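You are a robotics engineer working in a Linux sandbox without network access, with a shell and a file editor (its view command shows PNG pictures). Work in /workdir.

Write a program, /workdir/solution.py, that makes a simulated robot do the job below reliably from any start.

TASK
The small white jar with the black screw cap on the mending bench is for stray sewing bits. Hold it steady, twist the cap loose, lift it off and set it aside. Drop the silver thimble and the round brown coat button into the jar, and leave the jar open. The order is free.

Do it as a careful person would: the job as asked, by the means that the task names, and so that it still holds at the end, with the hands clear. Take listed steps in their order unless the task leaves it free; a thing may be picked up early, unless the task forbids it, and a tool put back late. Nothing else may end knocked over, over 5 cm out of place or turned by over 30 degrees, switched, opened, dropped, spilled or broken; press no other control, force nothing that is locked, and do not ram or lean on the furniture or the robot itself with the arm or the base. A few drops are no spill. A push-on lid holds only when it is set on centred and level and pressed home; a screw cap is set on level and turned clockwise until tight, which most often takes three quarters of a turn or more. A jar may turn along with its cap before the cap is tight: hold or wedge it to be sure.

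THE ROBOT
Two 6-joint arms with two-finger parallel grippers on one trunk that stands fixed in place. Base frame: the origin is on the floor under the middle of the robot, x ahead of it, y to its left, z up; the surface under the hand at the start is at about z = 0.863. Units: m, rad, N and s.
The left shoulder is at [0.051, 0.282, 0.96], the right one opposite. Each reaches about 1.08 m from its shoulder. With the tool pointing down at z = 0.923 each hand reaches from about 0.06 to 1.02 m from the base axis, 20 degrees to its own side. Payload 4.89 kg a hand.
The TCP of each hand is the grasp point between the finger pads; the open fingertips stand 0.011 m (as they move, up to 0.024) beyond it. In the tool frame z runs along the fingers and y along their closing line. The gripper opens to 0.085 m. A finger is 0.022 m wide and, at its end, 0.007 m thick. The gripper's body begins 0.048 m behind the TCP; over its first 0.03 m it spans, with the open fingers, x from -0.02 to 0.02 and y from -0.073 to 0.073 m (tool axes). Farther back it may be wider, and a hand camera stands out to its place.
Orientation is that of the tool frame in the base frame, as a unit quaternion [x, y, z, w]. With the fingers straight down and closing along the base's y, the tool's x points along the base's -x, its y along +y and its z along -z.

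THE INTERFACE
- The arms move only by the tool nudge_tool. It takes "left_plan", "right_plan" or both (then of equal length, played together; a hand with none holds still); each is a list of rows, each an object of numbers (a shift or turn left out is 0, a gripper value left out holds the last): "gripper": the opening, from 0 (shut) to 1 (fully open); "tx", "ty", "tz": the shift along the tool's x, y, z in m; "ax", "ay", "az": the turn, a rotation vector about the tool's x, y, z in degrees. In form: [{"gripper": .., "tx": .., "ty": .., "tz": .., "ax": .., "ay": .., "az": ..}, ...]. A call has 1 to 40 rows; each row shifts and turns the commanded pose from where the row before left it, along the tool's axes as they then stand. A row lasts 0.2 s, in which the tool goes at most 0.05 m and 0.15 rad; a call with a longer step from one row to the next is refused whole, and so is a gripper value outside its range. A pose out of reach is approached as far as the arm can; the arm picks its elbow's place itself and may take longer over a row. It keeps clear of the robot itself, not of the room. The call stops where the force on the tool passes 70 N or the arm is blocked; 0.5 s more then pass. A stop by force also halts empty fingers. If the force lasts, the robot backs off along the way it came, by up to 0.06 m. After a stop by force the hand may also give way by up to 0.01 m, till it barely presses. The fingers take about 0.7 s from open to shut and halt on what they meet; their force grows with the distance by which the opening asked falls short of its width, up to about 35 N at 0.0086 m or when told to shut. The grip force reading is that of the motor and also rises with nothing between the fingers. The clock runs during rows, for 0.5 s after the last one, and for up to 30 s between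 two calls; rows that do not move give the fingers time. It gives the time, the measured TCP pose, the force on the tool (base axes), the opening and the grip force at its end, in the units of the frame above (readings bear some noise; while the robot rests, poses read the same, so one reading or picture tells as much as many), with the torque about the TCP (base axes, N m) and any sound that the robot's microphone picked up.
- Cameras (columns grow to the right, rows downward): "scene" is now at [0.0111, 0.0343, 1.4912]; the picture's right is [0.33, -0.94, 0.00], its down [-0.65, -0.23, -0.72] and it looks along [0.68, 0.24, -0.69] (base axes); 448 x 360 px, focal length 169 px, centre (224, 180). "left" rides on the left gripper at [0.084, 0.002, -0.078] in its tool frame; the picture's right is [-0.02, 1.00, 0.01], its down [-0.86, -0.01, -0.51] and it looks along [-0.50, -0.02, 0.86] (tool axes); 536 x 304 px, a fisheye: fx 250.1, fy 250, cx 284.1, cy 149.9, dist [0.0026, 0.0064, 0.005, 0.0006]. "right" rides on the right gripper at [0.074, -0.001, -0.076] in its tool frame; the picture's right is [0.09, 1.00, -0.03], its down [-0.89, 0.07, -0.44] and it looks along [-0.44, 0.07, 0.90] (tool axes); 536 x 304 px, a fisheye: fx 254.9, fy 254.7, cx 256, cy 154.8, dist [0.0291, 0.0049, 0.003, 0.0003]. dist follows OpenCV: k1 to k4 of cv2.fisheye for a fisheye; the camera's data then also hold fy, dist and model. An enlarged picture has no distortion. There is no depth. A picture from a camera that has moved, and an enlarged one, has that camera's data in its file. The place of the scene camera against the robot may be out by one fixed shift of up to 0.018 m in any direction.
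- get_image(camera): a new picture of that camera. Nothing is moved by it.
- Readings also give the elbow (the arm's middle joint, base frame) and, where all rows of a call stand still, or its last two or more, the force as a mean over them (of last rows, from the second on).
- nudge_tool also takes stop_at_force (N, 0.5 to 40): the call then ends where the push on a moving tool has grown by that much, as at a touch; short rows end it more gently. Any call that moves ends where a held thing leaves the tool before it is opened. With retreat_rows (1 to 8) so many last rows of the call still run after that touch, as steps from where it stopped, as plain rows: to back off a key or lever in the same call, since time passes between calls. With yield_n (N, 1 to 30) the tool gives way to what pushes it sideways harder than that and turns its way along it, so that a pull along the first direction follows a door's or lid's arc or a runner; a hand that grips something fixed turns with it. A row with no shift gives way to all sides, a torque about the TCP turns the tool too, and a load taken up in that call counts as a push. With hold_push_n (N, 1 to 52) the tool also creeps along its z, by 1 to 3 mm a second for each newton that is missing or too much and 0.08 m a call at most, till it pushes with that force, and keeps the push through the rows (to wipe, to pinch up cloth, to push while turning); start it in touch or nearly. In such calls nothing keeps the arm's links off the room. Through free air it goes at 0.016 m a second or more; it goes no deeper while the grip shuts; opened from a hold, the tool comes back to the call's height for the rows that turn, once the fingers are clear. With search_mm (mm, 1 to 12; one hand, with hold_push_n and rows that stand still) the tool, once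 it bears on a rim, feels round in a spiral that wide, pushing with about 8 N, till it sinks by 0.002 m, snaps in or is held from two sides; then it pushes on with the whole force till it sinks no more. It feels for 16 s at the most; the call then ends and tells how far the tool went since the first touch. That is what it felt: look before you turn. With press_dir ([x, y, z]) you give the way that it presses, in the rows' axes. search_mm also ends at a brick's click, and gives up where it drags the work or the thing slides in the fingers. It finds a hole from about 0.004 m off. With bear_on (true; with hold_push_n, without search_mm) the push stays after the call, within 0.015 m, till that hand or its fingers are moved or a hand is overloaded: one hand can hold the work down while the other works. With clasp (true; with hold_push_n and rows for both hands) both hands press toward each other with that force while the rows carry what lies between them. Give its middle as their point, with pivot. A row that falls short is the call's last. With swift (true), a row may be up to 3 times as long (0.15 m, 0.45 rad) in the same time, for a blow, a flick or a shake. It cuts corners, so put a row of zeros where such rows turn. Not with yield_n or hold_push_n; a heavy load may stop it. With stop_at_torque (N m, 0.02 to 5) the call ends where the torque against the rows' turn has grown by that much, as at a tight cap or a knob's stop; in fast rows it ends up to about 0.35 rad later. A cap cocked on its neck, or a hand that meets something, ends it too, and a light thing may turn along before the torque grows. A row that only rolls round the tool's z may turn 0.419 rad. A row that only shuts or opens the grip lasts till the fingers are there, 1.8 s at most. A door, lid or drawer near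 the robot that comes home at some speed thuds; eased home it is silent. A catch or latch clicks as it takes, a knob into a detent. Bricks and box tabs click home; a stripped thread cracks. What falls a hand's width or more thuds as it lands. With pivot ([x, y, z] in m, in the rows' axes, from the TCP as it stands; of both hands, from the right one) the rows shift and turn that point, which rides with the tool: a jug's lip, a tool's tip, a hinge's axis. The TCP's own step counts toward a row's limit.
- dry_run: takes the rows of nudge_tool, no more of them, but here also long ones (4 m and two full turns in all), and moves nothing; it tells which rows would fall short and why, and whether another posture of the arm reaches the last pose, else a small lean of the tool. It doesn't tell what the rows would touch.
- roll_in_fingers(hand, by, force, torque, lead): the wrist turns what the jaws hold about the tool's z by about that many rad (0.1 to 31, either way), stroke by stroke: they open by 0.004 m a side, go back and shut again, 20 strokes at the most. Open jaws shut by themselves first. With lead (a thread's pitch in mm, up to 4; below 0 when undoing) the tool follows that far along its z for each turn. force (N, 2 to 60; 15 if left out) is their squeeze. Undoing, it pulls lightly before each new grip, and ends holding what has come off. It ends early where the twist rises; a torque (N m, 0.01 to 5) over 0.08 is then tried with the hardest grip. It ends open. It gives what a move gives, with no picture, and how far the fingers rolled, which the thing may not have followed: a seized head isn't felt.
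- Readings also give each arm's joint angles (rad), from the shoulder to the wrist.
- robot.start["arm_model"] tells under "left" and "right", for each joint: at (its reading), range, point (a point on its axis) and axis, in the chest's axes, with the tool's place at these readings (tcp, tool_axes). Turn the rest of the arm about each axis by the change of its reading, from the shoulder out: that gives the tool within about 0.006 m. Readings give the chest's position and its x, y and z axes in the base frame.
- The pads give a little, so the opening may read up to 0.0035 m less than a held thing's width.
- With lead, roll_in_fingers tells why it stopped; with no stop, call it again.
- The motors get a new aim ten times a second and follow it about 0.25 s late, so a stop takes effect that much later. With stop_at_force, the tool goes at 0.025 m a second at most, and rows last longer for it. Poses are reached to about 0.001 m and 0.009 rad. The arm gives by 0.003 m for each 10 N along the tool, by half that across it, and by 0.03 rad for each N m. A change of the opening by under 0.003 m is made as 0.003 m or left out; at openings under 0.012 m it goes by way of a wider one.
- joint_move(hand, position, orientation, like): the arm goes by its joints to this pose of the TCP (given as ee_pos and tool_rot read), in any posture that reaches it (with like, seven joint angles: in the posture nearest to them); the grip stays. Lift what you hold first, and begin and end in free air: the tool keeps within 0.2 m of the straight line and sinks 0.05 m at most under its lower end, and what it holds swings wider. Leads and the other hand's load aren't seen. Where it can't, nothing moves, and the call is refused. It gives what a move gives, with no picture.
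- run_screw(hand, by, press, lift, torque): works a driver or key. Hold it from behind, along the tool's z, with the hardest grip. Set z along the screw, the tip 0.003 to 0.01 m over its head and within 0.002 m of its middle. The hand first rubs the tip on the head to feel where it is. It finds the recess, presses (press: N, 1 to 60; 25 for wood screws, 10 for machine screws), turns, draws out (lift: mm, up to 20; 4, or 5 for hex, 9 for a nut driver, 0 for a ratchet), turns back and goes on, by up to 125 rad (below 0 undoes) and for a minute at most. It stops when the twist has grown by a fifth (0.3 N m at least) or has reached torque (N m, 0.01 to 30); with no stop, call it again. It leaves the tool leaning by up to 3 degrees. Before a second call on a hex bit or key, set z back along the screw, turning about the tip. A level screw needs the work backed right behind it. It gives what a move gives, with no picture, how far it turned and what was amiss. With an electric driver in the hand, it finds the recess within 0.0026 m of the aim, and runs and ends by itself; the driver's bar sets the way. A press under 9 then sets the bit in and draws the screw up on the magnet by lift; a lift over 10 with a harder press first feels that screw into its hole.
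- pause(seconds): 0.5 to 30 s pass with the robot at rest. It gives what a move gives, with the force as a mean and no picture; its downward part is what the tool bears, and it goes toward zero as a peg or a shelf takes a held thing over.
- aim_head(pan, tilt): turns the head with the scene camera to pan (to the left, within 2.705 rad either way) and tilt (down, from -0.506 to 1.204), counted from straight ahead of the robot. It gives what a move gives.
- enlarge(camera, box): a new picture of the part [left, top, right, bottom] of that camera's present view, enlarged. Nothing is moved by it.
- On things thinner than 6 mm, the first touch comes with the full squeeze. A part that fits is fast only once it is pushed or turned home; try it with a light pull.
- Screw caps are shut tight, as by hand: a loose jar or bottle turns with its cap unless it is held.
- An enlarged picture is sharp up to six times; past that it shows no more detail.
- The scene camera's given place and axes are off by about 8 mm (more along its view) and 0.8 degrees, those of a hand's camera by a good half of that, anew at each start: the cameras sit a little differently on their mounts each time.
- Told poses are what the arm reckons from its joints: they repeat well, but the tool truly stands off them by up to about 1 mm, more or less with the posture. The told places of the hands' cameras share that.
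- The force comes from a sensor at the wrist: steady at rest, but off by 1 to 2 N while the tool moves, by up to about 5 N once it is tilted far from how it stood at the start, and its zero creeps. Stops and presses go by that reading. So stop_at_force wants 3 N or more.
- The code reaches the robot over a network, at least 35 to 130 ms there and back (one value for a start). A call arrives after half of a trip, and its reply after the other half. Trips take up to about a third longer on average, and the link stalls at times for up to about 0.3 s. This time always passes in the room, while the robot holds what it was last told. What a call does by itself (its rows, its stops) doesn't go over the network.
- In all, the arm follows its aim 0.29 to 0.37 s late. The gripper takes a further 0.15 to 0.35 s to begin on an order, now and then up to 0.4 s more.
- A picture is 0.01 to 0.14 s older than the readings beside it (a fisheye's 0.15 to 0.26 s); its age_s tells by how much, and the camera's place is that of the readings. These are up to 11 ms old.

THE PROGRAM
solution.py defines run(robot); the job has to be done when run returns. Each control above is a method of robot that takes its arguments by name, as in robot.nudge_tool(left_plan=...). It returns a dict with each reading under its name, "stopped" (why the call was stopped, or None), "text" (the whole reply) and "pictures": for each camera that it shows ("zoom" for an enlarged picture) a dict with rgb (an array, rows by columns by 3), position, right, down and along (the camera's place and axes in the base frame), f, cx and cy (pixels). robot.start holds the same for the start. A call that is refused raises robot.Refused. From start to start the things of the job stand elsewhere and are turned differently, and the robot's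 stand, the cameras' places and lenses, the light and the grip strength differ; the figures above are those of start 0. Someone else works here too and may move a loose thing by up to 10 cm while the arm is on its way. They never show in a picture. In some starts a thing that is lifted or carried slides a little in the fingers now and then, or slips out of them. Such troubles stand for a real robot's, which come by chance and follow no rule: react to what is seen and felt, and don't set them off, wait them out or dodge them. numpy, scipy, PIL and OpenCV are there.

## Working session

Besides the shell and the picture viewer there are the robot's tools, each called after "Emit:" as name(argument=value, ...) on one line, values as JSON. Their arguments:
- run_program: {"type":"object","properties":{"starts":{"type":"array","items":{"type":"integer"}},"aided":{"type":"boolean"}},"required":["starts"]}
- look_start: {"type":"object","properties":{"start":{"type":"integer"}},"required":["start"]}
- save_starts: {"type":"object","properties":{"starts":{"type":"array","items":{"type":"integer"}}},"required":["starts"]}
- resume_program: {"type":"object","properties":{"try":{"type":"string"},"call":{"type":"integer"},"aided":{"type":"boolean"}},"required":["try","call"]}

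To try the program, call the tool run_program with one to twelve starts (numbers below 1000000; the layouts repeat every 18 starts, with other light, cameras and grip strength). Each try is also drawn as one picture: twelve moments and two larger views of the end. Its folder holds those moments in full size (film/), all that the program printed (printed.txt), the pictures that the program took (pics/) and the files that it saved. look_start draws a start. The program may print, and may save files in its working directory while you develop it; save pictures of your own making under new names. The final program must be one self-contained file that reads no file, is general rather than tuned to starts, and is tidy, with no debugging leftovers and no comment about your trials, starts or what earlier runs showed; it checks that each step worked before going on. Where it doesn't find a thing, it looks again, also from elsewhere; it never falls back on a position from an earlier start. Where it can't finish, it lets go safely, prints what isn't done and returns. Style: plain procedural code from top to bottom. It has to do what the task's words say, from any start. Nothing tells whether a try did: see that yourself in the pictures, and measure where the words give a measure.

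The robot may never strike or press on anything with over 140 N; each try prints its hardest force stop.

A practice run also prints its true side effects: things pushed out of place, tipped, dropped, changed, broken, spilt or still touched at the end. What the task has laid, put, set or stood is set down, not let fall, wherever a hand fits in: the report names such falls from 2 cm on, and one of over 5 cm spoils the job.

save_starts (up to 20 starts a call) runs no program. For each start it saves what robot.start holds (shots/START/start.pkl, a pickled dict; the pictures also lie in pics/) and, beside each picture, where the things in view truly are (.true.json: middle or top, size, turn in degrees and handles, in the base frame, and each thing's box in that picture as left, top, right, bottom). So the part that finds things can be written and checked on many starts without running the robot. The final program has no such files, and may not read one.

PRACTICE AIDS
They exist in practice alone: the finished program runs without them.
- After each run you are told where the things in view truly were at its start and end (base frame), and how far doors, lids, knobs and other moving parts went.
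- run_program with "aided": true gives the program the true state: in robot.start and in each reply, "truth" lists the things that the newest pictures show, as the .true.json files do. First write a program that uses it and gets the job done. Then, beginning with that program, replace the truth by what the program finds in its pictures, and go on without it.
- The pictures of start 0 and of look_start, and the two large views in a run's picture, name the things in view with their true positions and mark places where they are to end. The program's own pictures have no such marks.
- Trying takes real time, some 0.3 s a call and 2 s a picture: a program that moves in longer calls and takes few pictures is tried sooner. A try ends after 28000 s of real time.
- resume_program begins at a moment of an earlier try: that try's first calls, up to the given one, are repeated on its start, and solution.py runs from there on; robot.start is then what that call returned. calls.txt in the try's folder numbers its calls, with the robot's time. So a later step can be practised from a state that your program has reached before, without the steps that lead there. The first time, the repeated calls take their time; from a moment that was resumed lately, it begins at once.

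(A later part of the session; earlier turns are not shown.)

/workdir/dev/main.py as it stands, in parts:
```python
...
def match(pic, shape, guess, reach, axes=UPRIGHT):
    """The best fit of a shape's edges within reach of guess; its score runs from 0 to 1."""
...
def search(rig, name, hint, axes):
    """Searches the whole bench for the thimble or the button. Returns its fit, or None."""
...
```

Emit:
run_program(starts=[9], aided=true)

```text
start 9: the program ran to its end; ended at 234 s after 163 calls; force stops 0; side effects: none; picture: runs/009_start9/film.png
truly, at the start (base frame, m): odds jar middle [0.364, 0.016, 0.904], turned -174.0 degrees; thimble middle [0.447, -0.209, 0.877], turned -28.0 degrees; coat button middle [0.3, 0.296, 0.869], turned -26.0 degrees; thread tension dial middle [0.751, 0.173, 1.103], turned to 90.0 degrees (shut 0.0, open 180.0); thread spool middle [0.551, -0.203, 0.893], turned -168.0 degrees; heat press clamp lever middle [0.742, 0.447, 1.081], turned to 100.0 degrees (shut 0.0, open 100.0); cocktail napkin middle [0.594, 0.199, 0.869], its own corners [[0.503, 0.29, 0.869], [0.502, 0.113, 0.869], [0.68, 0.11, 0.869], [0.681, 0.287, 0.869]], 100% lying open; presser foot lever middle [0.8, 0.293, 1.031], slid to 0.0002 (shut 0.0, open 0.015); needle bar middle [0.784, 0.252, 0.996], slid to -0.0 (shut 0.0, open 0.014); thread spool middle [0.583, -0.091, 0.893], turned -154.0 degrees; sewing tape measure middle [0.614, -0.279, 0.875], turned -165.0 degrees; bobbin winder middle [0.791, -0.028, 1.145], slid to 0.0 (shut 0.0, open 0.014); shuttle cover middle [0.715, 0.248, 0.908], turned to -0.0 degrees (shut 0.0, open 80.0); empty bobbin middle [0.648, -0.202, 0.874], turned 165.0 degrees; sewing machine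 handwheel middle [0.825, -0.104, 1.078], turned to 0.0 degrees (shut 0.0, open 360.0); odds jar cap middle [0.364, 0.016, 0.937], turned -174.0 degrees
truly, at the end (base frame, m): odds jar middle [0.365, 0.015, 0.904], turned -174.0 degrees; thimble middle [0.364, 0.007, 0.882], turned 7.0 degrees; coat button middle [0.363, 0.012, 0.873], turned -32.0 degrees; thread spool middle [0.551, -0.203, 0.893], turned -168.0 degrees; odds jar cap middle [0.363, -0.114, 0.875], turned 76.0 degrees; lint roller middle [0.612, -0.447, 0.894], turned 152.0 degrees; sewing tape measure middle [0.614, -0.279, 0.875], turned -165.0 degrees; cocktail napkin middle [0.594, 0.199, 0.869], its own corners [[0.503, 0.29, 0.869], [0.502, 0.113, 0.869], [0.68, 0.11, 0.869], [0.681, 0.287, 0.869]], 100% lying open; iron-on patch middle [0.564, 0.497, 0.869], turned -167.0 degrees; heat press clamp lever middle [0.742, 0.447, 1.081], turned to 100.0 degrees (shut 0.0, open 100.0); iron-on patch middle [0.65, 0.403, 0.869], turned 172.0 degrees; thread spool middle [0.583, -0.091, 0.893], turned -154.0 degrees; size tab middle [0.537, -0.074, 0.869], turned -69.0 degrees; empty bobbin middle [0.648, -0.202, 0.874], turned 165.0 degrees; folded glasses middle [0.593, -0.577, 0.889], turned -125.0 degrees; shuttle cover middle [0.715, 0.248, 0.908], turned to -0.0 degrees (shut 0.0, open 80.0)
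truly, parts that move: thread tension dial turns from 0 (shut) to 180 (open) degrees: 90 at the start, 90 to 90 on the way, 90 at the end; heat press clamp lever turns from 0 (shut) to 100 (open) degrees: 100 at the start, 100 to 100 on the way, 100 at the end; presser foot lever slides from 0 (shut) to 15 (open) mm: 0.2 at the start, 0.2 to 0.2 on the way, 0.2 at the end; needle bar slides from 0 (shut) to 14 (open) mm: -0 at the start, -0 to -0 on the way, -0 at the end; bobbin winder slides from 0 (shut) to 14 (open) mm: 0 at the start, 0 to 0 on the way, 0 at the end; shuttle cover turns from 0 (shut) to 80 (open) degrees: -0 at the start, -0 to -0 on the way, -0 at the end; sewing machine handwheel turns from 0 (shut) to 360 (open) degrees: 0 at the start, 0 to 0 on the way, 0 at the end; sewing machine run switch turns from -10 (shut) to 10 (open) degrees: -10 at the start, -10 to -10 on the way, -10 at the end
```

```bash
cd /workdir && grep -v "^ *$" runs/009_start9/printed.txt | grep -v " match " | cut -c1-210 | head -230
```

```text
TRUE odds jar ([0.364, 0.016, 0.904], 0) -174.0
TRUE thimble ([0.447, -0.209, 0.877], 0) -28.0
TRUE coat button ([0.3, 0.296, 0.869], 0) -26.0
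TRUE odds jar cap ([0.364, 0.016, 0.937], 0) -174.0
0 set_up  ->  
> find_jar 
  0 move  left [0.4924 0.2679 1.1809] -> True p[0.4924, 0.2679, 1.1809] F[0.0, 0.0, 0.0] Tz0.0 w0.0852 
  4 move  left (np.float64(0.4), 0.32, 1.143) 180 80 -> True p[0.3993, 0.32, 1.143] F[-0.1, -0.5, 0.1] Tz-0.01 w0.0852 
  4 move  right [ 0.5106 -0.2303  1.2066] -> True p[0.5107, -0.23, 1.2066] F[0.1, -0.2, -0.1] Tz0.02 w0.0852 
  6 move  right (np.float64(0.4), -0.32, 1.143) 180 80 -> True p[0.4004, -0.3198, 1.1426] F[0.1, 0.4, 0.1] Tz0.03 w0.0852 
  6 sight_jar  scene [ 0.212 -0.228  0.863] 0.0250 -> fit(shut jar 0.22 [ 0.2071 -0.2564  0.863 ]) 
  6 sight_jar  scene [0.35  0.018 0.863] 0.0250 -> fit(shut jar 0.77 [0.3647 0.014  0.863 ]) 
  6 move  left [0.4   0.32  1.143] -> True p[0.3995, 0.3198, 1.143] F[-0.1, -0.5, -0.1] Tz-0.02 w0.0852 
  8 move  left (np.float64(0.3647239152131456), 0.32, 1.143) 180 80 -> True p[0.3646, 0.3198, 1.1427] F[0.2, -0.4, -0.1] Tz0.0 w0.0852 
  8 move  right [ 0.4   -0.32   1.143] -> True p[0.4005, -0.3198, 1.1426] F[-0.4, 0.6, -0.2] Tz0.01 w0.0852 
  9 move  right (np.float64(0.3647239152131456), -0.32, 1.143) 180 80 -> True p[0.3647, -0.3196, 1.1424] F[-0.2, 0.7, 0.1] Tz0.02 w0.0852 
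9 find_jar  -> fit(shut jar 0.77 [0.3647 0.014  0.863 ]) 
> feel_height 
TRUE coat button ([0.536, 0.037, 0.869], 0) -177.0
  12 move  right [0.3647 0.014  1.033 ] 180 90 -> True p[0.3642, 0.0141, 1.033] F[-0.2, -0.4, -0.5] Tz0.03 w0.0852 
  12 sight_jar  right [0.3647 0.014  0.863 ] 0.0450 -> fit(shut jar 0.83 [0.3584 0.0204 0.863 ]) 
  14 set_grip  right 0.0200 -> None p[0.3643, 0.0139, 1.0331] F[-0.1, -0.3, 0.0] Tz0.03 w0.0204 
  16 move  right [0.3584 0.0204 0.989 ] -> True p[0.3589, 0.0212, 0.9893] F[-0.2, 0.0, 0.2] Tz0.01 w0.0204 
  19 move  right [0.3584 0.0204 0.939 ] 0.0020 5 -> False p[0.359, 0.0213, 0.9692] F[-0.2, -0.4, 1.2] Tz0.01 w0.0204 ["stopped in row 13 (right hand): the force on the tool changed by as much as was asked; the 
  20 move  right [0.3584 0.0204 1.033 ] -> True p[0.3586, 0.0211, 1.0328] F[-0.2, 0.2, -0.2] Tz0.0 w0.0204 
  22 set_grip  right 0.0850 -> None p[0.3586, 0.0211, 1.0329] F[0.0, 0.1, -0.2] Tz0.0 w0.0852 
  22 sight_jar  right [0.3584 0.0204 0.863 ] 0.0120 -> fit(shut jar 0.84 [0.359  0.0197 0.863 ]) 
22 feel_height  -> True 
> calibrate  right
  25 move  right [0.359  0.0197 1.0182] 110 90 -> True p[0.3592, 0.0204, 1.0187] F[-0.3, 0.0, -0.3] Tz0.0 w0.0852 
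  25 sight_jar  right [0.359  0.0197 0.8682] 0.0300 -> fit(shut jar 0.75 [0.3657 0.0246 0.8682]) 
  28 move  right [0.399  0.0197 1.0182] 180 90 -> True p[0.3994, 0.0203, 1.0189] F[-0.5, -0.2, 0.2] Tz0.03 w0.0852 
  28 sight_jar  right [0.3657 0.0246 0.8682] 0.0300 -> fit(shut jar 0.77 [0.3549 0.0197 0.8682]) 
  31 move  right [0.359  0.0197 1.0182] 250 90 -> True p[0.3593, 0.0201, 1.0188] F[-0.3, -0.4, -0.6] Tz0.02 w0.0852 
  31 sight_jar  right [0.3549 0.0197 0.8682] 0.0300 -> fit(shut jar 0.82 [0.3579 0.0103 0.8682]) 
  31 move  right [0.359  0.0197 1.0182] -> True p[0.3593, 0.0201, 1.0188] F[-0.3, -0.4, -0.6] Tz0.02 w0.0852 
  35 move  right (np.float64(0.3642001123859029), -0.32, np.float64(1.1482)) 180 80 -> True p[0.3641, -0.3194, 1.1482] F[-1.1, 1.3, -0.1] Tz0.04 w0.0852 
35 calibrate  right -> True {'scene': array([0., 0., 0.]), 'left': array([0., 0., 0.]), 'right': array([-0.0107, -0.0041,  0.0073])}[0.3642 0.0161 0.8682]
> calibrate  left
  38 move  left [0.3642 0.0161 1.0182] 110 90 -> True p[0.363, 0.0153, 1.0188] F[-0.3, 0.0, -0.2] Tz0.0 w0.0852 
  38 sight_jar  left [0.3642 0.0161 0.8682] 0.0300 -> fit(shut jar 0.78 [0.3672 0.0126 0.8682]) 
  41 move  left [0.4042 0.0161 1.0182] 180 90 -> True p[0.4036, 0.0154, 1.0189] F[0.2, -0.8, 0.3] Tz0.0 w0.0852 
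  41 sight_jar  left [0.3672 0.0126 0.8682] 0.0300 -> fit(shut jar 0.86 [0.3648 0.0167 0.8682]) 
  44 move  left [0.3642 0.0161 1.0182] 250 90 -> True p[0.3635, 0.0155, 1.0188] F[0.0, -0.3, 0.2] Tz-0.01 w0.0852 
  44 sight_jar  left [0.3648 0.0167 0.8682] 0.0300 -> fit(shut jar 0.84 [0.3636 0.0188 0.8682]) 
  44 move  left [0.3642 0.0161 1.0182] -> True p[0.3635, 0.0155, 1.0188] F[0.0, -0.3, 0.2] Tz-0.01 w0.0852 
  47 move  left (np.float64(0.3642513031550212), 0.32, np.float64(1.1482)) 180 80 -> True p[0.3637, 0.3199, 1.1474] F[0.0, -0.1, -0.5] Tz-0.01 w0.0852 
47 calibrate  left -> True {'scene': array([0., 0., 0.]), 'left': array([-0.0025, -0.0021,  0.0111]), 'right': array([-0.0107, -0.0041,  0.0073])}[0.3643 0.015  0.8682]
  47 sight_jar  scene [0.3643 0.015  0.8682] 0.0400 -> fit(shut jar 0.78 [0.3619 0.0136 0.8682]) 
47 calibrate_scene  -> None {'scene': array([0.0024, 0.0014, 0.    ]), 'left': array([-0.0025, -0.0021,  0.0111]), 'right': array([-0.0107, -0.0041,  0.0073])}[0.3643 0.015  0.8682]
> open_jar 
  > hold_jar 
    50 move  left [0.3743 0.0524 1.0286] 255 90 -> True p[0.3739, 0.0517, 1.029] F[-0.3, -0.3, 0.3] Tz0.01 w0.0852 
    53 move  left [0.3743 0.0524 0.9886] 255 15 -> True p[0.3736, 0.0518, 0.989] F[0.3, -3.5, -1.5] Tz-0.13 w0.0852 
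    53 sight_jar  left [0.3643 0.015  0.8682] 0.0120 -> fit(shut jar 0.86 [0.3638 0.0159 0.8682]) 
    57 move  left [0.3738 0.0532 0.9116] 0.0050 8 -> True p[0.3739, 0.052, 0.9114] F[0.5, -3.5, -1.7] Tz-0.19 w0.0852 
    57 sight_jar  left [0.3638 0.0159 0.8682] 0.0120 -> fit(shut jar 0.80 [0.3646 0.0166 0.8682]) 
    60 move  left [0.3646 0.0166 0.9012] 0.0050 8 -> True p[0.3645, 0.0153, 0.9015] F[0.1, -3.2, -1.9] Tz-0.13 w0.0852 
TRUE odds jar ([0.365, 0.015, 0.905], 0) -174.0
TRUE odds jar cap ([0.365, 0.015, 0.937], 0) -174.0
    62 set_grip  left 0.0000 -> None p[0.3646, 0.0153, 0.9015] F[0.3, -3.3, -1.8] Tz-0.15 w0.0708 
  62 hold_jar  -> True 
  62 places_for_cap  -> list3[ 0.3636 -0.1134  0.8682] 
  > unscrew 
    65 move  right [ 0.3568 -0.0124  1.031 ] 205.0000 90 -> True p[0.3567, -0.0123, 1.0311] F[-0.3, -0.5, 0.6] Tz-0.01 w0.0852 
    67 move  right [0.3646 0.0166 0.976 ] -> True p[0.364, 0.0173, 0.9763] F[-0.5, 0.3, -0.4] Tz0.0 w0.0852 
    68 set_grip  right 0.0780 -> None p[0.364, 0.0173, 0.9763] F[-0.8, 0.4, 0.0] Tz0.01 w0.078 
    70 move  right [0.3646 0.0166 0.951 ] 0.0040 6 -> True p[0.3644, 0.0174, 0.9514] F[-0.7, 0.1, 0.2] Tz0.02 w0.078 
TRUE odds jar ([0.365, 0.016, 0.905], 0) -174.0
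TRUE odds jar cap ([0.365, 0.016, 0.937], 0) -174.0
    72 set_grip  right 0.0000 -> None p[0.3651, 0.0167, 0.9519] F[-1.1, -3.6, 2.8] Tz0.02 w0.0608 
TRUE odds jar cap ([0.365, 0.016, 0.938], 0) -74.0
    76 move  right [0.3646 0.0166 0.952 ] 305.0000 -> True p[0.3645, 0.0166, 0.953] F[-1.0, -1.5, 3.5] Tz-0.03 w0.0608 
TRUE odds jar ([0.365, 0.015, 0.905], 0) -174.0
TRUE odds jar cap ([0.365, 0.015, 0.938], 0) -74.0
    77 set_grip  right 0.0730 -> None p[0.3647, 0.0168, 0.9526] F[-1.0, 0.4, 0.1] Tz0.02 w0.0732 
    81 move  right [0.3646 0.0166 0.952 ] 205.0000 -> True p[0.3647, 0.0167, 0.9526] F[-0.7, 0.3, -0.1] Tz0.01 w0.0732 
TRUE odds jar ([0.365, 0.016, 0.905], 0) -174.0
TRUE odds jar cap ([0.365, 0.016, 0.938], 0) -74.0
    83 set_grip  right 0.0000 -> None p[0.3651, 0.0164, 0.9529] F[0.5, -2.9, -0.1] Tz0.02 w0.0604 
TRUE odds jar ([0.365, 0.015, 0.905], 0) -174.0
TRUE odds jar cap ([0.365, 0.016, 0.939], 0) 26.0
    87 move  right [0.3646 0.0166 0.9529] 305.0000 -> True p[0.3646, 0.0165, 0.9538] F[-1.9, -2.0, 0.9] Tz-0.04 w0.0604 
TRUE odds jar cap ([0.365, 0.015, 0.939], 0) 26.0
    88 set_grip  right 0.0730 -> None p[0.3646, 0.0176, 0.954] F[-0.8, -0.3, 0.1] Tz0.01 w0.0736 
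    92 move  right [0.3646 0.0166 0.9529] 205.0000 -> True p[0.3647, 0.0176, 0.9543] F[-1.2, 0.0, 0.2] Tz-0.01 w0.0736 
TRUE odds jar ([0.364, 0.016, 0.905], 0) -174.0
TRUE odds jar cap ([0.364, 0.016, 0.939], 0) 26.0
    94 set_grip  right 0.0000 -> None p[0.365, 0.0168, 0.9549] F[1.0, -2.4, 3.1] Tz0.03 w0.0604 
TRUE odds jar ([0.365, 0.015, 0.905], 0) -174.0
TRUE odds jar cap ([0.365, 0.016, 0.94], 0) 126.0
    98 move  right [0.3646 0.0166 0.9539] 305.0000 -> True p[0.3646, 0.0173, 0.9557] F[-0.8, -1.4, 3.5] Tz-0.04 w0.0604 
TRUE odds jar cap ([0.365, 0.015, 0.955], 0) 126.0
    102 move  right [0.3646 0.0166 0.9699] 0.0010 7 -> True p[0.3645, 0.0169, 0.9701] F[-0.8, 0.0, 0.2] Tz-0.02 w0.0604 
TRUE odds jar cap ([0.364, 0.015, 0.969], 0) 76.0
    104 move  right [0.3646 0.0166 0.9849] 255.0000 0.0100 -> True p[0.3646, 0.0169, 0.9846] F[-1.1, -0.2, -0.2] Tz0.01 w0.0604 
  104 unscrew  -> True 
  > set_cap_down  list3[ 0.3636 -0.1134  0.8682]
    104 move  right [0.3646 0.0166 0.9849] -> True p[0.3646, 0.0169, 0.9846] F[-1.1, -0.2, -0.2] Tz0.01 w0.0604 
TRUE odds jar cap ([0.363, -0.114, 0.969], 0) 76.0
    106 move  right [ 0.3636 -0.1134  0.9849] 0.0250 -> True p[0.3636, -0.1132, 0.9848] F[-0.7, 0.0, -0.4] Tz0.01 w0.0604 
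TRUE odds jar cap ([0.363, -0.114, 0.904], 0) 76.0
    108 move  right [ 0.3636 -0.1134  0.919 ] 0.0200 -> True p[0.3634, -0.1127, 0.919] F[-0.6, 0.0, 0.1] Tz0.03 w0.0604 
TRUE odds jar cap ([0.363, -0.114, 0.876], 0) 76.0
    112 move  right [ 0.3636 -0.1134  0.879 ] 0.0020 5 -> False p[0.3633, -0.1126, 0.8911] F[-0.4, 0.6, 1.6] Tz0.02 w0.0604 ["stopped in row 17 (right hand): the force on the tool changed by as much as was aske
TRUE odds jar cap ([0.363, -0.114, 0.875], 0) 76.0
    114 set_grip  right 0.0780 -> None p[0.3633, -0.1127, 0.8911] F[-0.5, 0.1, 0.6] Tz0.01 w0.0784 
    116 move  right [ 0.3636 -0.1134  0.9982] 0.0200 -> True p[0.3629, -0.1128, 0.9979] F[-0.8, -0.3, -0.6] Tz0.0 w0.0784 
  116 set_cap_down  list3[ 0.3636 -0.1134  0.8682] -> None 
  116 move  right [ 0.3636 -0.1134  0.9982] -> True p[0.3629, -0.1128, 0.9979] F[-0.8, -0.3, -0.6] Tz0.0 w0.0784 
  116 move  right [ 0.3636 -0.1134  0.9982] -> True p[0.3629, -0.1128, 0.9979] F[-0.8, -0.3, -0.6] Tz0.0 w0.0784 
  119 move  right (np.float64(0.36458357616430787), -0.32, np.float64(1.1482)) 180 80 -> True p[0.364, -0.32, 1.1481] F[-0.7, 1.0, 0.3] Tz0.05 w0.0784 
  120 set_grip  right 0.0850 -> None p[0.364, -0.3199, 1.1481] F[-0.7, 1.2, 0.5] Tz0.04 w0.0852 
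TRUE odds jar ([0.365, 0.015, 0.904], 0) -174.0
  122 set_grip  left 0.0850 -> None p[0.3646, 0.0154, 0.9015] F[0.3, -3.4, -2.2] Tz-0.14 w0.0852 
  124 move  left [0.3722 0.0446 0.9089] 0.0100 -> True p[0.3726, 0.0433, 0.9091] F[0.1, -4.1, -2.2] Tz-0.14 w0.0852 
  126 move  left [0.3722 0.0446 0.9982] 0.0200 -> True p[0.3723, 0.0437, 0.9986] F[0.7, -3.5, -2.1] Tz-0.21 w0.0852 
  129 move  left [0.3722 0.0446 1.0282] 90 -> True p[0.3725, 0.0432, 1.0281] F[-0.1, -0.3, 0.3] Tz0.0 w0.0852 
  129 move  left [0.3722 0.0446 1.0282] -> True p[0.3725, 0.0432, 1.0281] F[-0.1, -0.3, 0.3] Tz0.0 w0.0852 
  132 move  left (np.float64(0.36458357616430787), 0.32, np.float64(1.1482)) 180 80 -> True p[0.3656, 0.3192, 1.1476] F[0.2, -0.7, -0.5] Tz-0.01 w0.0852 
  > find_jar 
    132 move  left [0.3646 0.32   1.1482] -> True p[0.3656, 0.3192, 1.1476] F[0.2, -0.7, -0.5] Tz-0.01 w0.0852 
    132 move  left (np.float64(0.36458357616430787), 0.32, np.float64(1.1482)) 180 80 -> True p[0.3656, 0.3192, 1.1476] F[0.2, -0.7, -0.5] Tz-0.01 w0.0852 
    132 move  right [ 0.3646 -0.32    1.1482] -> True p[0.364, -0.3199, 1.1481] F[-0.7, 1.1, 0.3] Tz0.06 w0.0852 
    132 move  right (np.float64(0.36458357616430787), -0.32, np.float64(1.1482)) 180 80 -> True p[0.364, -0.3199, 1.1481] F[-0.7, 1.1, 0.3] Tz0.06 w0.0852 
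    132 sight_jar  scene [ 0.32   -0.102   0.8682] 0.0250 -> fit(shut jar 0.47 [ 0.3263 -0.1005  0.8682]) 
    132 sight_jar  scene [0.116  0.414  0.8682] 0.0250 -> fit(shut jar 0.20 [0.1392 0.4089 0.8682]) 
    132 sight_jar  scene [0.362  0.018  0.8682] 0.0250 -> fit(open jar 0.84 [0.3654 0.0148 0.8682]) 
    132 move  left [0.3646 0.32   1.1482] -> True p[0.3656, 0.3192, 1.1476] F[0.2, -0.7, -0.5] Tz-0.01 w0.0852 
    134 move  left (np.float64(0.36535932712369573), 0.32, np.float64(1.1482)) 180 80 -> True p[0.3666, 0.3191, 1.1476] F[-0.1, -0.8, -0.3] Tz-0.02 w0.0852 
    134 move  right [ 0.3646 -0.32    1.1482] -> True p[0.364, -0.3199, 1.1481] F[-0.8, 1.0, 0.7] Tz0.05 w0.0852 
    135 move  right (np.float64(0.36535932712369573), -0.32, np.float64(1.1482)) 180 80 -> True p[0.3651, -0.3198, 1.1481] F[-0.9, 1.0, 0.3] Tz0.03 w0.0852 
  135 find_jar  -> fit(open jar 0.84 [0.3654 0.0148 0.8682]) 
135 open_jar  -> True 
> put_in_jar  button
  135 move  left [0.3654 0.32   1.1482] -> True p[0.3667, 0.3191, 1.1476] F[0.2, -0.9, -0.4] Tz-0.02 w0.0852 
  135 move  left (np.float64(0.36535932712369573), 0.32, np.float64(1.1482)) 180 80 -> True p[0.3667, 0.3191, 1.1476] F[0.2, -0.9, -0.4] Tz-0.02 w0.0852 
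  135 move  right [ 0.3654 -0.32    1.1482] -> True p[0.3651, -0.3198, 1.1481] F[-0.9, 1.0, 0.3] Tz0.03 w0.0852 
  135 move  right (np.float64(0.36535932712369573), -0.32, np.float64(1.1482)) 180 80 -> True p[0.3651, -0.3198, 1.1481] F[-0.9, 1.0, 0.3] Tz0.03 w0.0852 
  > look_for  scene button [0.3654 0.0148 0.8682] list1
    135 recognise  button [ 0.3384 -0.1062  0.8682] 0.0120 list1 -> None 
    135 recognise  button [ 0.3934 -0.1062  0.8682] 0.0120 list1 -> None 
    135 recognise  button [ 0.3406 -0.1194  0.8682] 0.0120 list1 -> None 
    135 recognise  button [ 0.3868 -0.1304  0.8682] 0.0120 list1 -> None 
    135 recognise  button [ 0.4484 -0.203   0.8682] 0.0120 list1 -> None 
    135 recognise  button [ 0.5782 -0.0886  0.8682] 0.0120 list1 -> None 
    135 recognise  button [ 0.5496 -0.1964  0.8682] 0.0120 list1 -> None 
      135 darkness  [0.301  0.2926 0.8682] -> 1.2717 
    135 recognise  button [0.301  0.292  0.8682] 0.0120 list1 -> fit(button 0.74 [0.301  0.2926 0.8682]) 
  135 look_for  scene button [0.3654 0.0148 0.8682] list1 -> fit(button 0.74 [0.301  0.2926 0.8682]) 
    135 move  left [0.3654 0.32   1.1482] -> True p[0.3667, 0.3191, 1.1476] F[0.2, -0.9, -0.4] Tz-0.02 w0.0852 
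    135 move  left (np.float64(0.36535932712369573), 0.32, np.float64(1.1482)) 180 80 -> True p[0.3667, 0.3191, 1.1476] F[0.2, -0.9, -0.4] Tz-0.02 w0.0852 
    135 move  right [ 0.3654 -0.32    1.1482] -> True p[0.3651, -0.3198, 1.1481] F[-0.9, 1.0, 0.3] Tz0.03 w0.0852 
    135 move  right (np.float64(0.36535932712369573), -0.32, np.float64(1.1482)) 180 80 -> True p[0.3651, -0.3198, 1.1481] F[-0.9, 1.0, 0.3] Tz0.03 w0.0852 
    135 in_reach  left list4 -> True 
  135 choose_hand  [0.301  0.2926 0.8682] -> left 
  > look_closely  left button [0.301  0.2926 0.8682] list1
    138 move  left [0.301  0.2926 0.9982] 180 90 -> True p[0.3024, 0.2916, 0.9979] F[0.0, 0.0, 0.2] Tz0.0 w0.0852 
      138 darkness  [0.3003 0.2958 0.8682] -> 1.0738 
    138 recognise  button [0.301  0.2926 0.8682] 0.0250 list1 -> fit(button 0.75 [0.3003 0.2958 0.8682]) 
  138 look_closely  left button [0.301  0.2926 0.8682] list1 -> fit(button 0.75 [0.3003 0.2958 0.8682]) 
  > pick  left button fit(button 0.75 [0.3003 0.2958 0.8682])
    138 plan_pick  left fit(button 0.75 [0.3003 0.2958 0.8682]) -> (array([0.3003, 0.2958, 0.8682]), 180) 
    139 move  left [0.3003 0.2958 0.9982] 180 -> True p[0.3014, 0.2945, 0.9981] F[0.1, -0.6, -0.1] Tz0.01 w0.0852 
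    141 set_grip  left 0.0360 -> None p[0.3014, 0.2945, 0.9981] F[0.0, -0.3, 0.1] Tz0.01 w0.0364 
    146 move  left [0.3003 0.2958 0.8971] 0.0050 5 -> True p[0.302, 0.2947, 0.897] F[-0.4, -0.1, 0.2] Tz0.01 w0.0364 
    148 move  left [0.3003 0.2958 0.8831] 0.0010 4 -> False p[0.3019, 0.2943, 0.8911] F[0.0, 0.0, 0.3] Tz0.01 w0.0364 ["stopped in row 10 (left hand): the force on the tool changed by as much as was asked; the 
    150 move  left [0.3003 0.2958 0.8916] -> True p[0.3019, 0.2943, 0.8911] F[-0.3, 0.1, 0.2] Tz0.02 w0.0364 
TRUE coat button ([0.3, 0.295, 0.87], 0) -27.0
    151 set_grip  left 0.0000 -> None p[0.3015, 0.2943, 0.8922] F[-0.9, -0.6, 2.7] Tz0.01 w0.0236 
TRUE coat button ([0.3, 0.295, 0.976], 0) -27.0
    153 move  left [0.3003 0.2958 0.9982] 0.0200 -> True p[0.3016, 0.2945, 0.9985] F[-0.2, -0.8, 0.1] Tz0.01 w0.0236 
  153 pick  left button fit(button 0.75 [0.3003 0.2958 0.8682]) -> True 
  > drop_in  left button
TRUE coat button ([0.379, 0.014, 0.976], 0) -43.0
    157 move  left [0.3804 0.0148 0.9982] 180 0.0300 -> True p[0.3804, 0.0134, 0.9985] F[0.1, -0.2, -0.2] Tz0.01 w0.0236 
    157 sight_jar  left [0.3654 0.0148 0.8682] 0.0300 -> fit(open jar 0.76 [0.3653 0.0142 0.8682]) 
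TRUE coat button ([0.364, 0.013, 0.97], 0) -43.0
    158 move  left [0.3653 0.0142 0.9921] 0.0200 -> True p[0.3651, 0.0127, 0.9925] F[0.0, -0.2, -0.2] Tz0.02 w0.0236 
TRUE coat button ([0.364, 0.013, 0.944], 0) -43.0
    160 move  left [0.3653 0.0142 0.9671] 0.0040 5 -> True p[0.3653, 0.0126, 0.9669] F[-0.4, 0.3, 0.2] Tz0.02 w0.0236 
TRUE coat button ([0.364, 0.013, 0.873], 0) -32.0
    162 set_grip  left 0.0316 -> None p[0.3653, 0.0126, 0.9669] F[0.0, 0.3, 0.3] Tz0.02 w0.032 
  162 drop_in  left button -> True 
    164 move  left [0.3653 0.0142 0.9982] -> True p[0.365, 0.0128, 0.9985] F[0.1, 0.0, -0.2] Tz0.0 w0.032 
    165 move  left [0.4251 0.0108 0.9982] 180 75 -> True p[0.425, 0.0092, 0.9982] F[-0.4, -0.4, -0.6] Tz0.0 w0.032 
  165 look_inside  left ->  
165 put_in_jar  button -> True 
> put_in_jar  thimble
  165 move  left [0.4251 0.0108 0.9982] -> True p[0.425, 0.0092, 0.9982] F[-0.4, -0.4, -0.6] Tz0.0 w0.032 
  168 move  left (np.float64(0.3653371826166445), 0.32, np.float64(1.1482)) 180 80 -> True p[0.3667, 0.3193, 1.1481] F[-0.3, -0.1, -0.6] Tz0.0 w0.032 
  170 set_grip  left 0.0850 -> None p[0.3668, 0.3193, 1.1481] F[-0.2, -0.4, -0.3] Tz-0.01 w0.0848 
  170 move  right [ 0.3654 -0.32    1.1482] -> True p[0.3651, -0.3199, 1.1482] F[-0.2, 0.9, 0.0] Tz0.02 w0.0852 
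  171 move  right (np.float64(0.3653371826166445), -0.32, np.float64(1.1482)) 180 80 -> True p[0.3651, -0.3199, 1.1481] F[0.0, 0.7, 0.0] Tz0.02 w0.0852 
  > look_for  scene thimble [0.3653 0.0142 0.8682] list1
    171 recognise  thimble [ 0.3471 -0.0914  0.8682] 0.0120 list1 -> None 
    171 recognise  thimble [ 0.3383 -0.1068  0.8682] 0.0120 list1 -> None 
    171 recognise  thimble [ 0.3867 -0.131   0.8682] 0.0120 list1 -> None 
    171 recognise  thimble [ 0.4483 -0.2036  0.8682] 0.0120 list1 -> fit(thimble 0.72 [ 0.4473 -0.2057  0.8682]) 
  171 look_for  scene thimble [0.3653 0.0142 0.8682] list1 -> fit(thimble 0.72 [ 0.4473 -0.2057  0.8682]) 
    171 move  left [0.3653 0.32   1.1482] -> True p[0.3668, 0.3193, 1.1481] F[-0.2, -0.2, -0.6] Tz-0.01 w0.0848 
    171 move  left (np.float64(0.3653371826166445), 0.32, np.float64(1.1482)) 180 80 -> True p[0.3668, 0.3193, 1.1481] F[-0.2, -0.2, -0.6] Tz-0.01 w0.0848 
    171 move  right [ 0.3653 -0.32    1.1482] -> True p[0.3651, -0.3199, 1.1481] F[0.0, 0.7, 0.0] Tz0.02 w0.0852 
    171 move  right (np.float64(0.3653371826166445), -0.32, np.float64(1.1482)) 180 80 -> True p[0.3651, -0.3199, 1.1481] F[0.0, 0.7, 0.0] Tz0.02 w0.0852 
    171 in_reach  right list4 -> True 
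  171 choose_hand  [ 0.4473 -0.2057  0.8682] -> right 
  > look_closely  right thimble [ 0.4473 -0.2057  0.8682] list1
    174 move  right [ 0.4473 -0.2057  0.9982] 180 90 -> True p[0.4467, -0.2057, 0.998] F[-0.6, 0.3, -0.6] Tz0.02 w0.0852 
    174 recognise  thimble [ 0.4473 -0.2057  0.8682] 0.0250 list1 -> fit(thimble 0.72 [ 0.449  -0.2089  0.8682]) 
  174 look_closely  right thimble [ 0.4473 -0.2057  0.8682] list1 -> fit(thimble 0.72 [ 0.449  -0.2089  0.8682]) 
  > pick  right thimble fit(thimble 0.72 [ 0.449  -0.2089  0.8682])
    174 plan_pick  right fit(thimble 0.72 [ 0.449  -0.2089  0.8682]) -> (array([ 0.449 , -0.2089,  0.8682]), 180) 
    176 move  right [ 0.449  -0.2089  0.9982] 180 -> True p[0.449, -0.2087, 0.9982] F[-0.7, -0.2, -0.6] Tz0.01 w0.0852 
    177 set_grip  right 0.0360 -> None p[0.449, -0.2087, 0.9982] F[-0.8, 0.0, -0.2] Tz0.02 w0.0364 
    182 move  right [ 0.449  -0.2089  0.8971] 0.0050 5 -> True p[0.4489, -0.2086, 0.8974] F[-0.4, -0.3, 0.2] Tz0.03 w0.0364 
    184 move  right [ 0.449  -0.2089  0.8831] 0.0010 4 -> False p[0.4484, -0.2086, 0.8915] F[-0.7, 0.2, 0.6] Tz0.04 w0.0364 ["stopped in row 9 (right hand): the force on the tool changed by as much as was asked
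    186 move  right [ 0.449  -0.2089  0.8975] -> True p[0.4484, -0.2086, 0.8971] F[-0.7, 0.6, 0.0] Tz0.02 w0.0364 
    187 set_grip  right 0.0000 -> None p[0.4485, -0.2087, 0.8979] F[-0.5, 0.5, 0.1] Tz0.0 w0.0156 
TRUE thimble ([0.448, -0.209, 0.977], 0) -28.0
    189 move  right [ 0.449  -0.2089  0.9982] 0.0200 -> True p[0.4483, -0.2087, 0.998] F[-1.3, 0.5, -0.2] Tz0.0 w0.0156 
  189 pick  right thimble fit(thimble 0.72 [ 0.449  -0.2089  0.8682]) -> True 
  > drop_in  right thimble
TRUE thimble ([0.445, -0.163, 0.877], 0) -28.0
    190 move  right [0.3803 0.0142 0.9982] 180 0.0300 -> False p[0.4182, -0.1111, 0.9985] F[-0.5, 0.2, 0.3] Tz0.01 w0.0 ['heard: thud', 'stopped in row 4 (right hand): the held thing left the tool; the commande
  190 drop_in  right thimble -> False 
  > find_jar 
    190 move  left [0.3653 0.32   1.1482] -> True p[0.3671, 0.3192, 1.148] F[-0.5, -0.3, -0.1] Tz0.01 w0.0848 ['heard: thud', 'stopped in row 4 (right hand): the held thing left the tool; the commanded pose is 
    190 move  left (np.float64(0.3653371826166445), 0.32, np.float64(1.1482)) 180 80 -> True p[0.3671, 0.3192, 1.148] F[-0.5, -0.3, -0.1] Tz0.01 w0.0848 ['heard: thud', 'stopped in row 4 (right hand): the held 
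    190 move  right [ 0.4189 -0.1109  0.9982] -> True p[0.4182, -0.1111, 0.9985] F[-0.5, 0.2, 0.3] Tz0.01 w0.0 ['heard: thud', 'stopped in row 4 (right hand): the held thing left the tool; the commanded pose is
    193 move  right (np.float64(0.3653371826166445), -0.32, np.float64(1.1482)) 180 80 -> True p[0.3647, -0.3199, 1.1489] F[-0.4, 0.9, -0.3] Tz0.05 w0.0 
```

View /workdir/runs/009_start9/film.png

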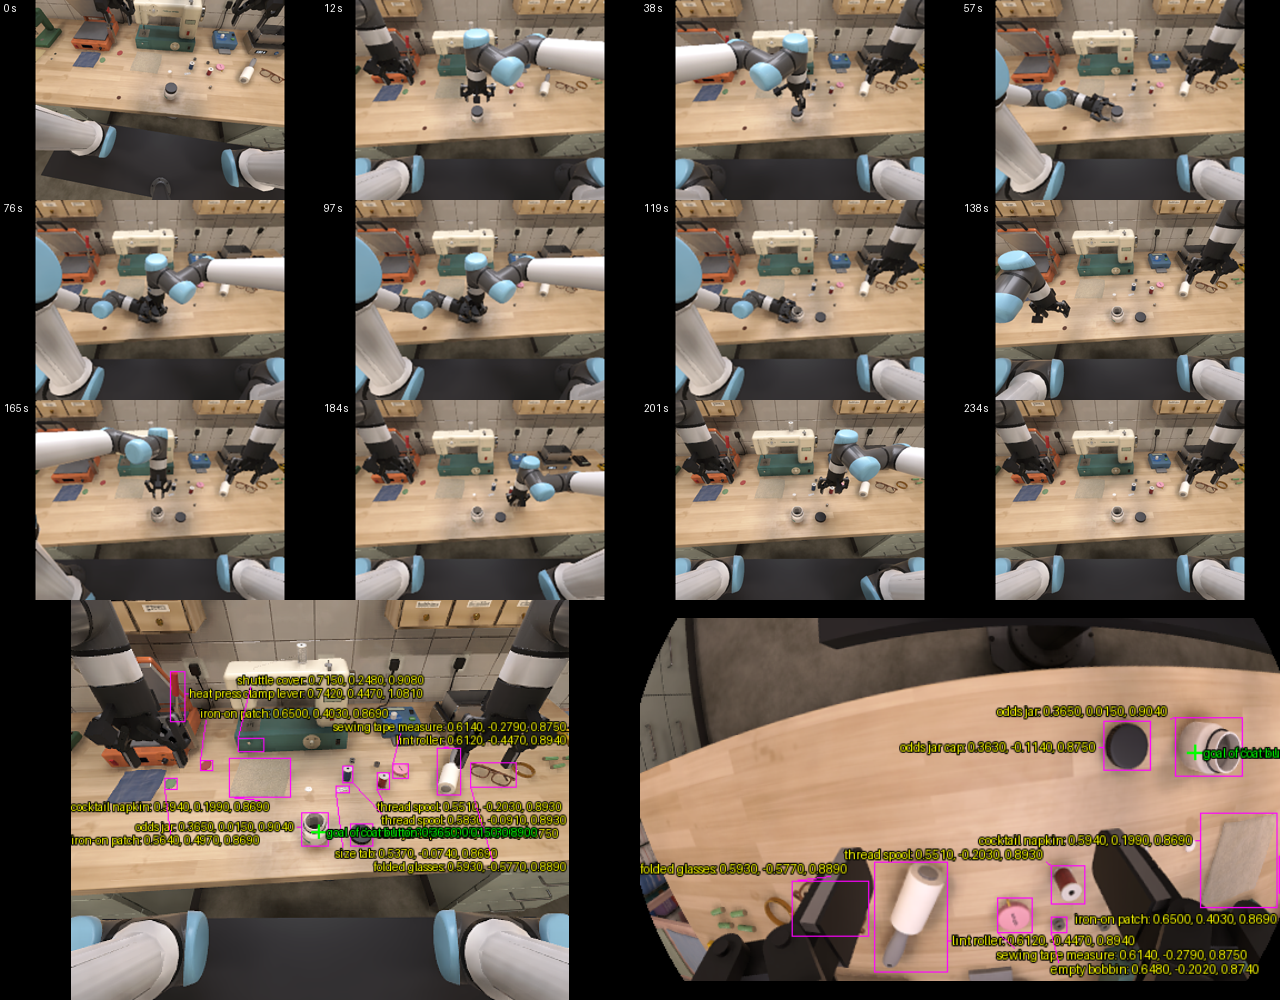

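```bash
cd /workdir && cat > dev/rep.py <<'EOF'
import sys,glob,re
for d in sorted(sum([glob.glob('runs/%s_*'%a if '_' not in a else 'runs/'+a) for a in sys.argv[1:]],[]), key=lambda s:(s[:8],int(s.split('start')[1]))):
    L=[l.rstrip() for l in open(d+'/printed.txt') if l.strip()]
    print('==',d)
    for l in L:
        s=l.strip()
        if re.search(r'^\d+ (feel_height|calibrate|hold_jar|unscrew|open_jar|look_closely|pick|drop_in|put_in_jar|look_for|choose_hand|seen_inside|in_reach|set_cap_down) .*-> (False|None) ',s+' ') and not ' set_cap_down' in s: print('  ',s[:110])
        elif 'heard' in s or ('stopped in' in s and 'as much as was asked' not in s) or 'fall short' in s or 'short of' in s:
            m=re.sub(r'p\[.*?w[\d.]+ ','',s)
            if m[-80:]!=globals().get('last'): print('  ',m[:200])
            last=m[-80:]
        elif re.match(r'Stopped|Not done|Done|cpu|Traceback|\w*Error',s): print('  ',s[:150])
EOF
python dev/rep.py 009
```

```text
== runs/009_start9
   190 move  right [0.3803 0.0142 0.9982] 180 0.0300 -> False ['heard: thud', 'stopped in row 4 (right hand): the held thing left the tool; the commanded pose is now the measured one']
   190 drop_in  right thimble -> False
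   Done: the thimble and the button are in the open jar.
   cpu 5
```

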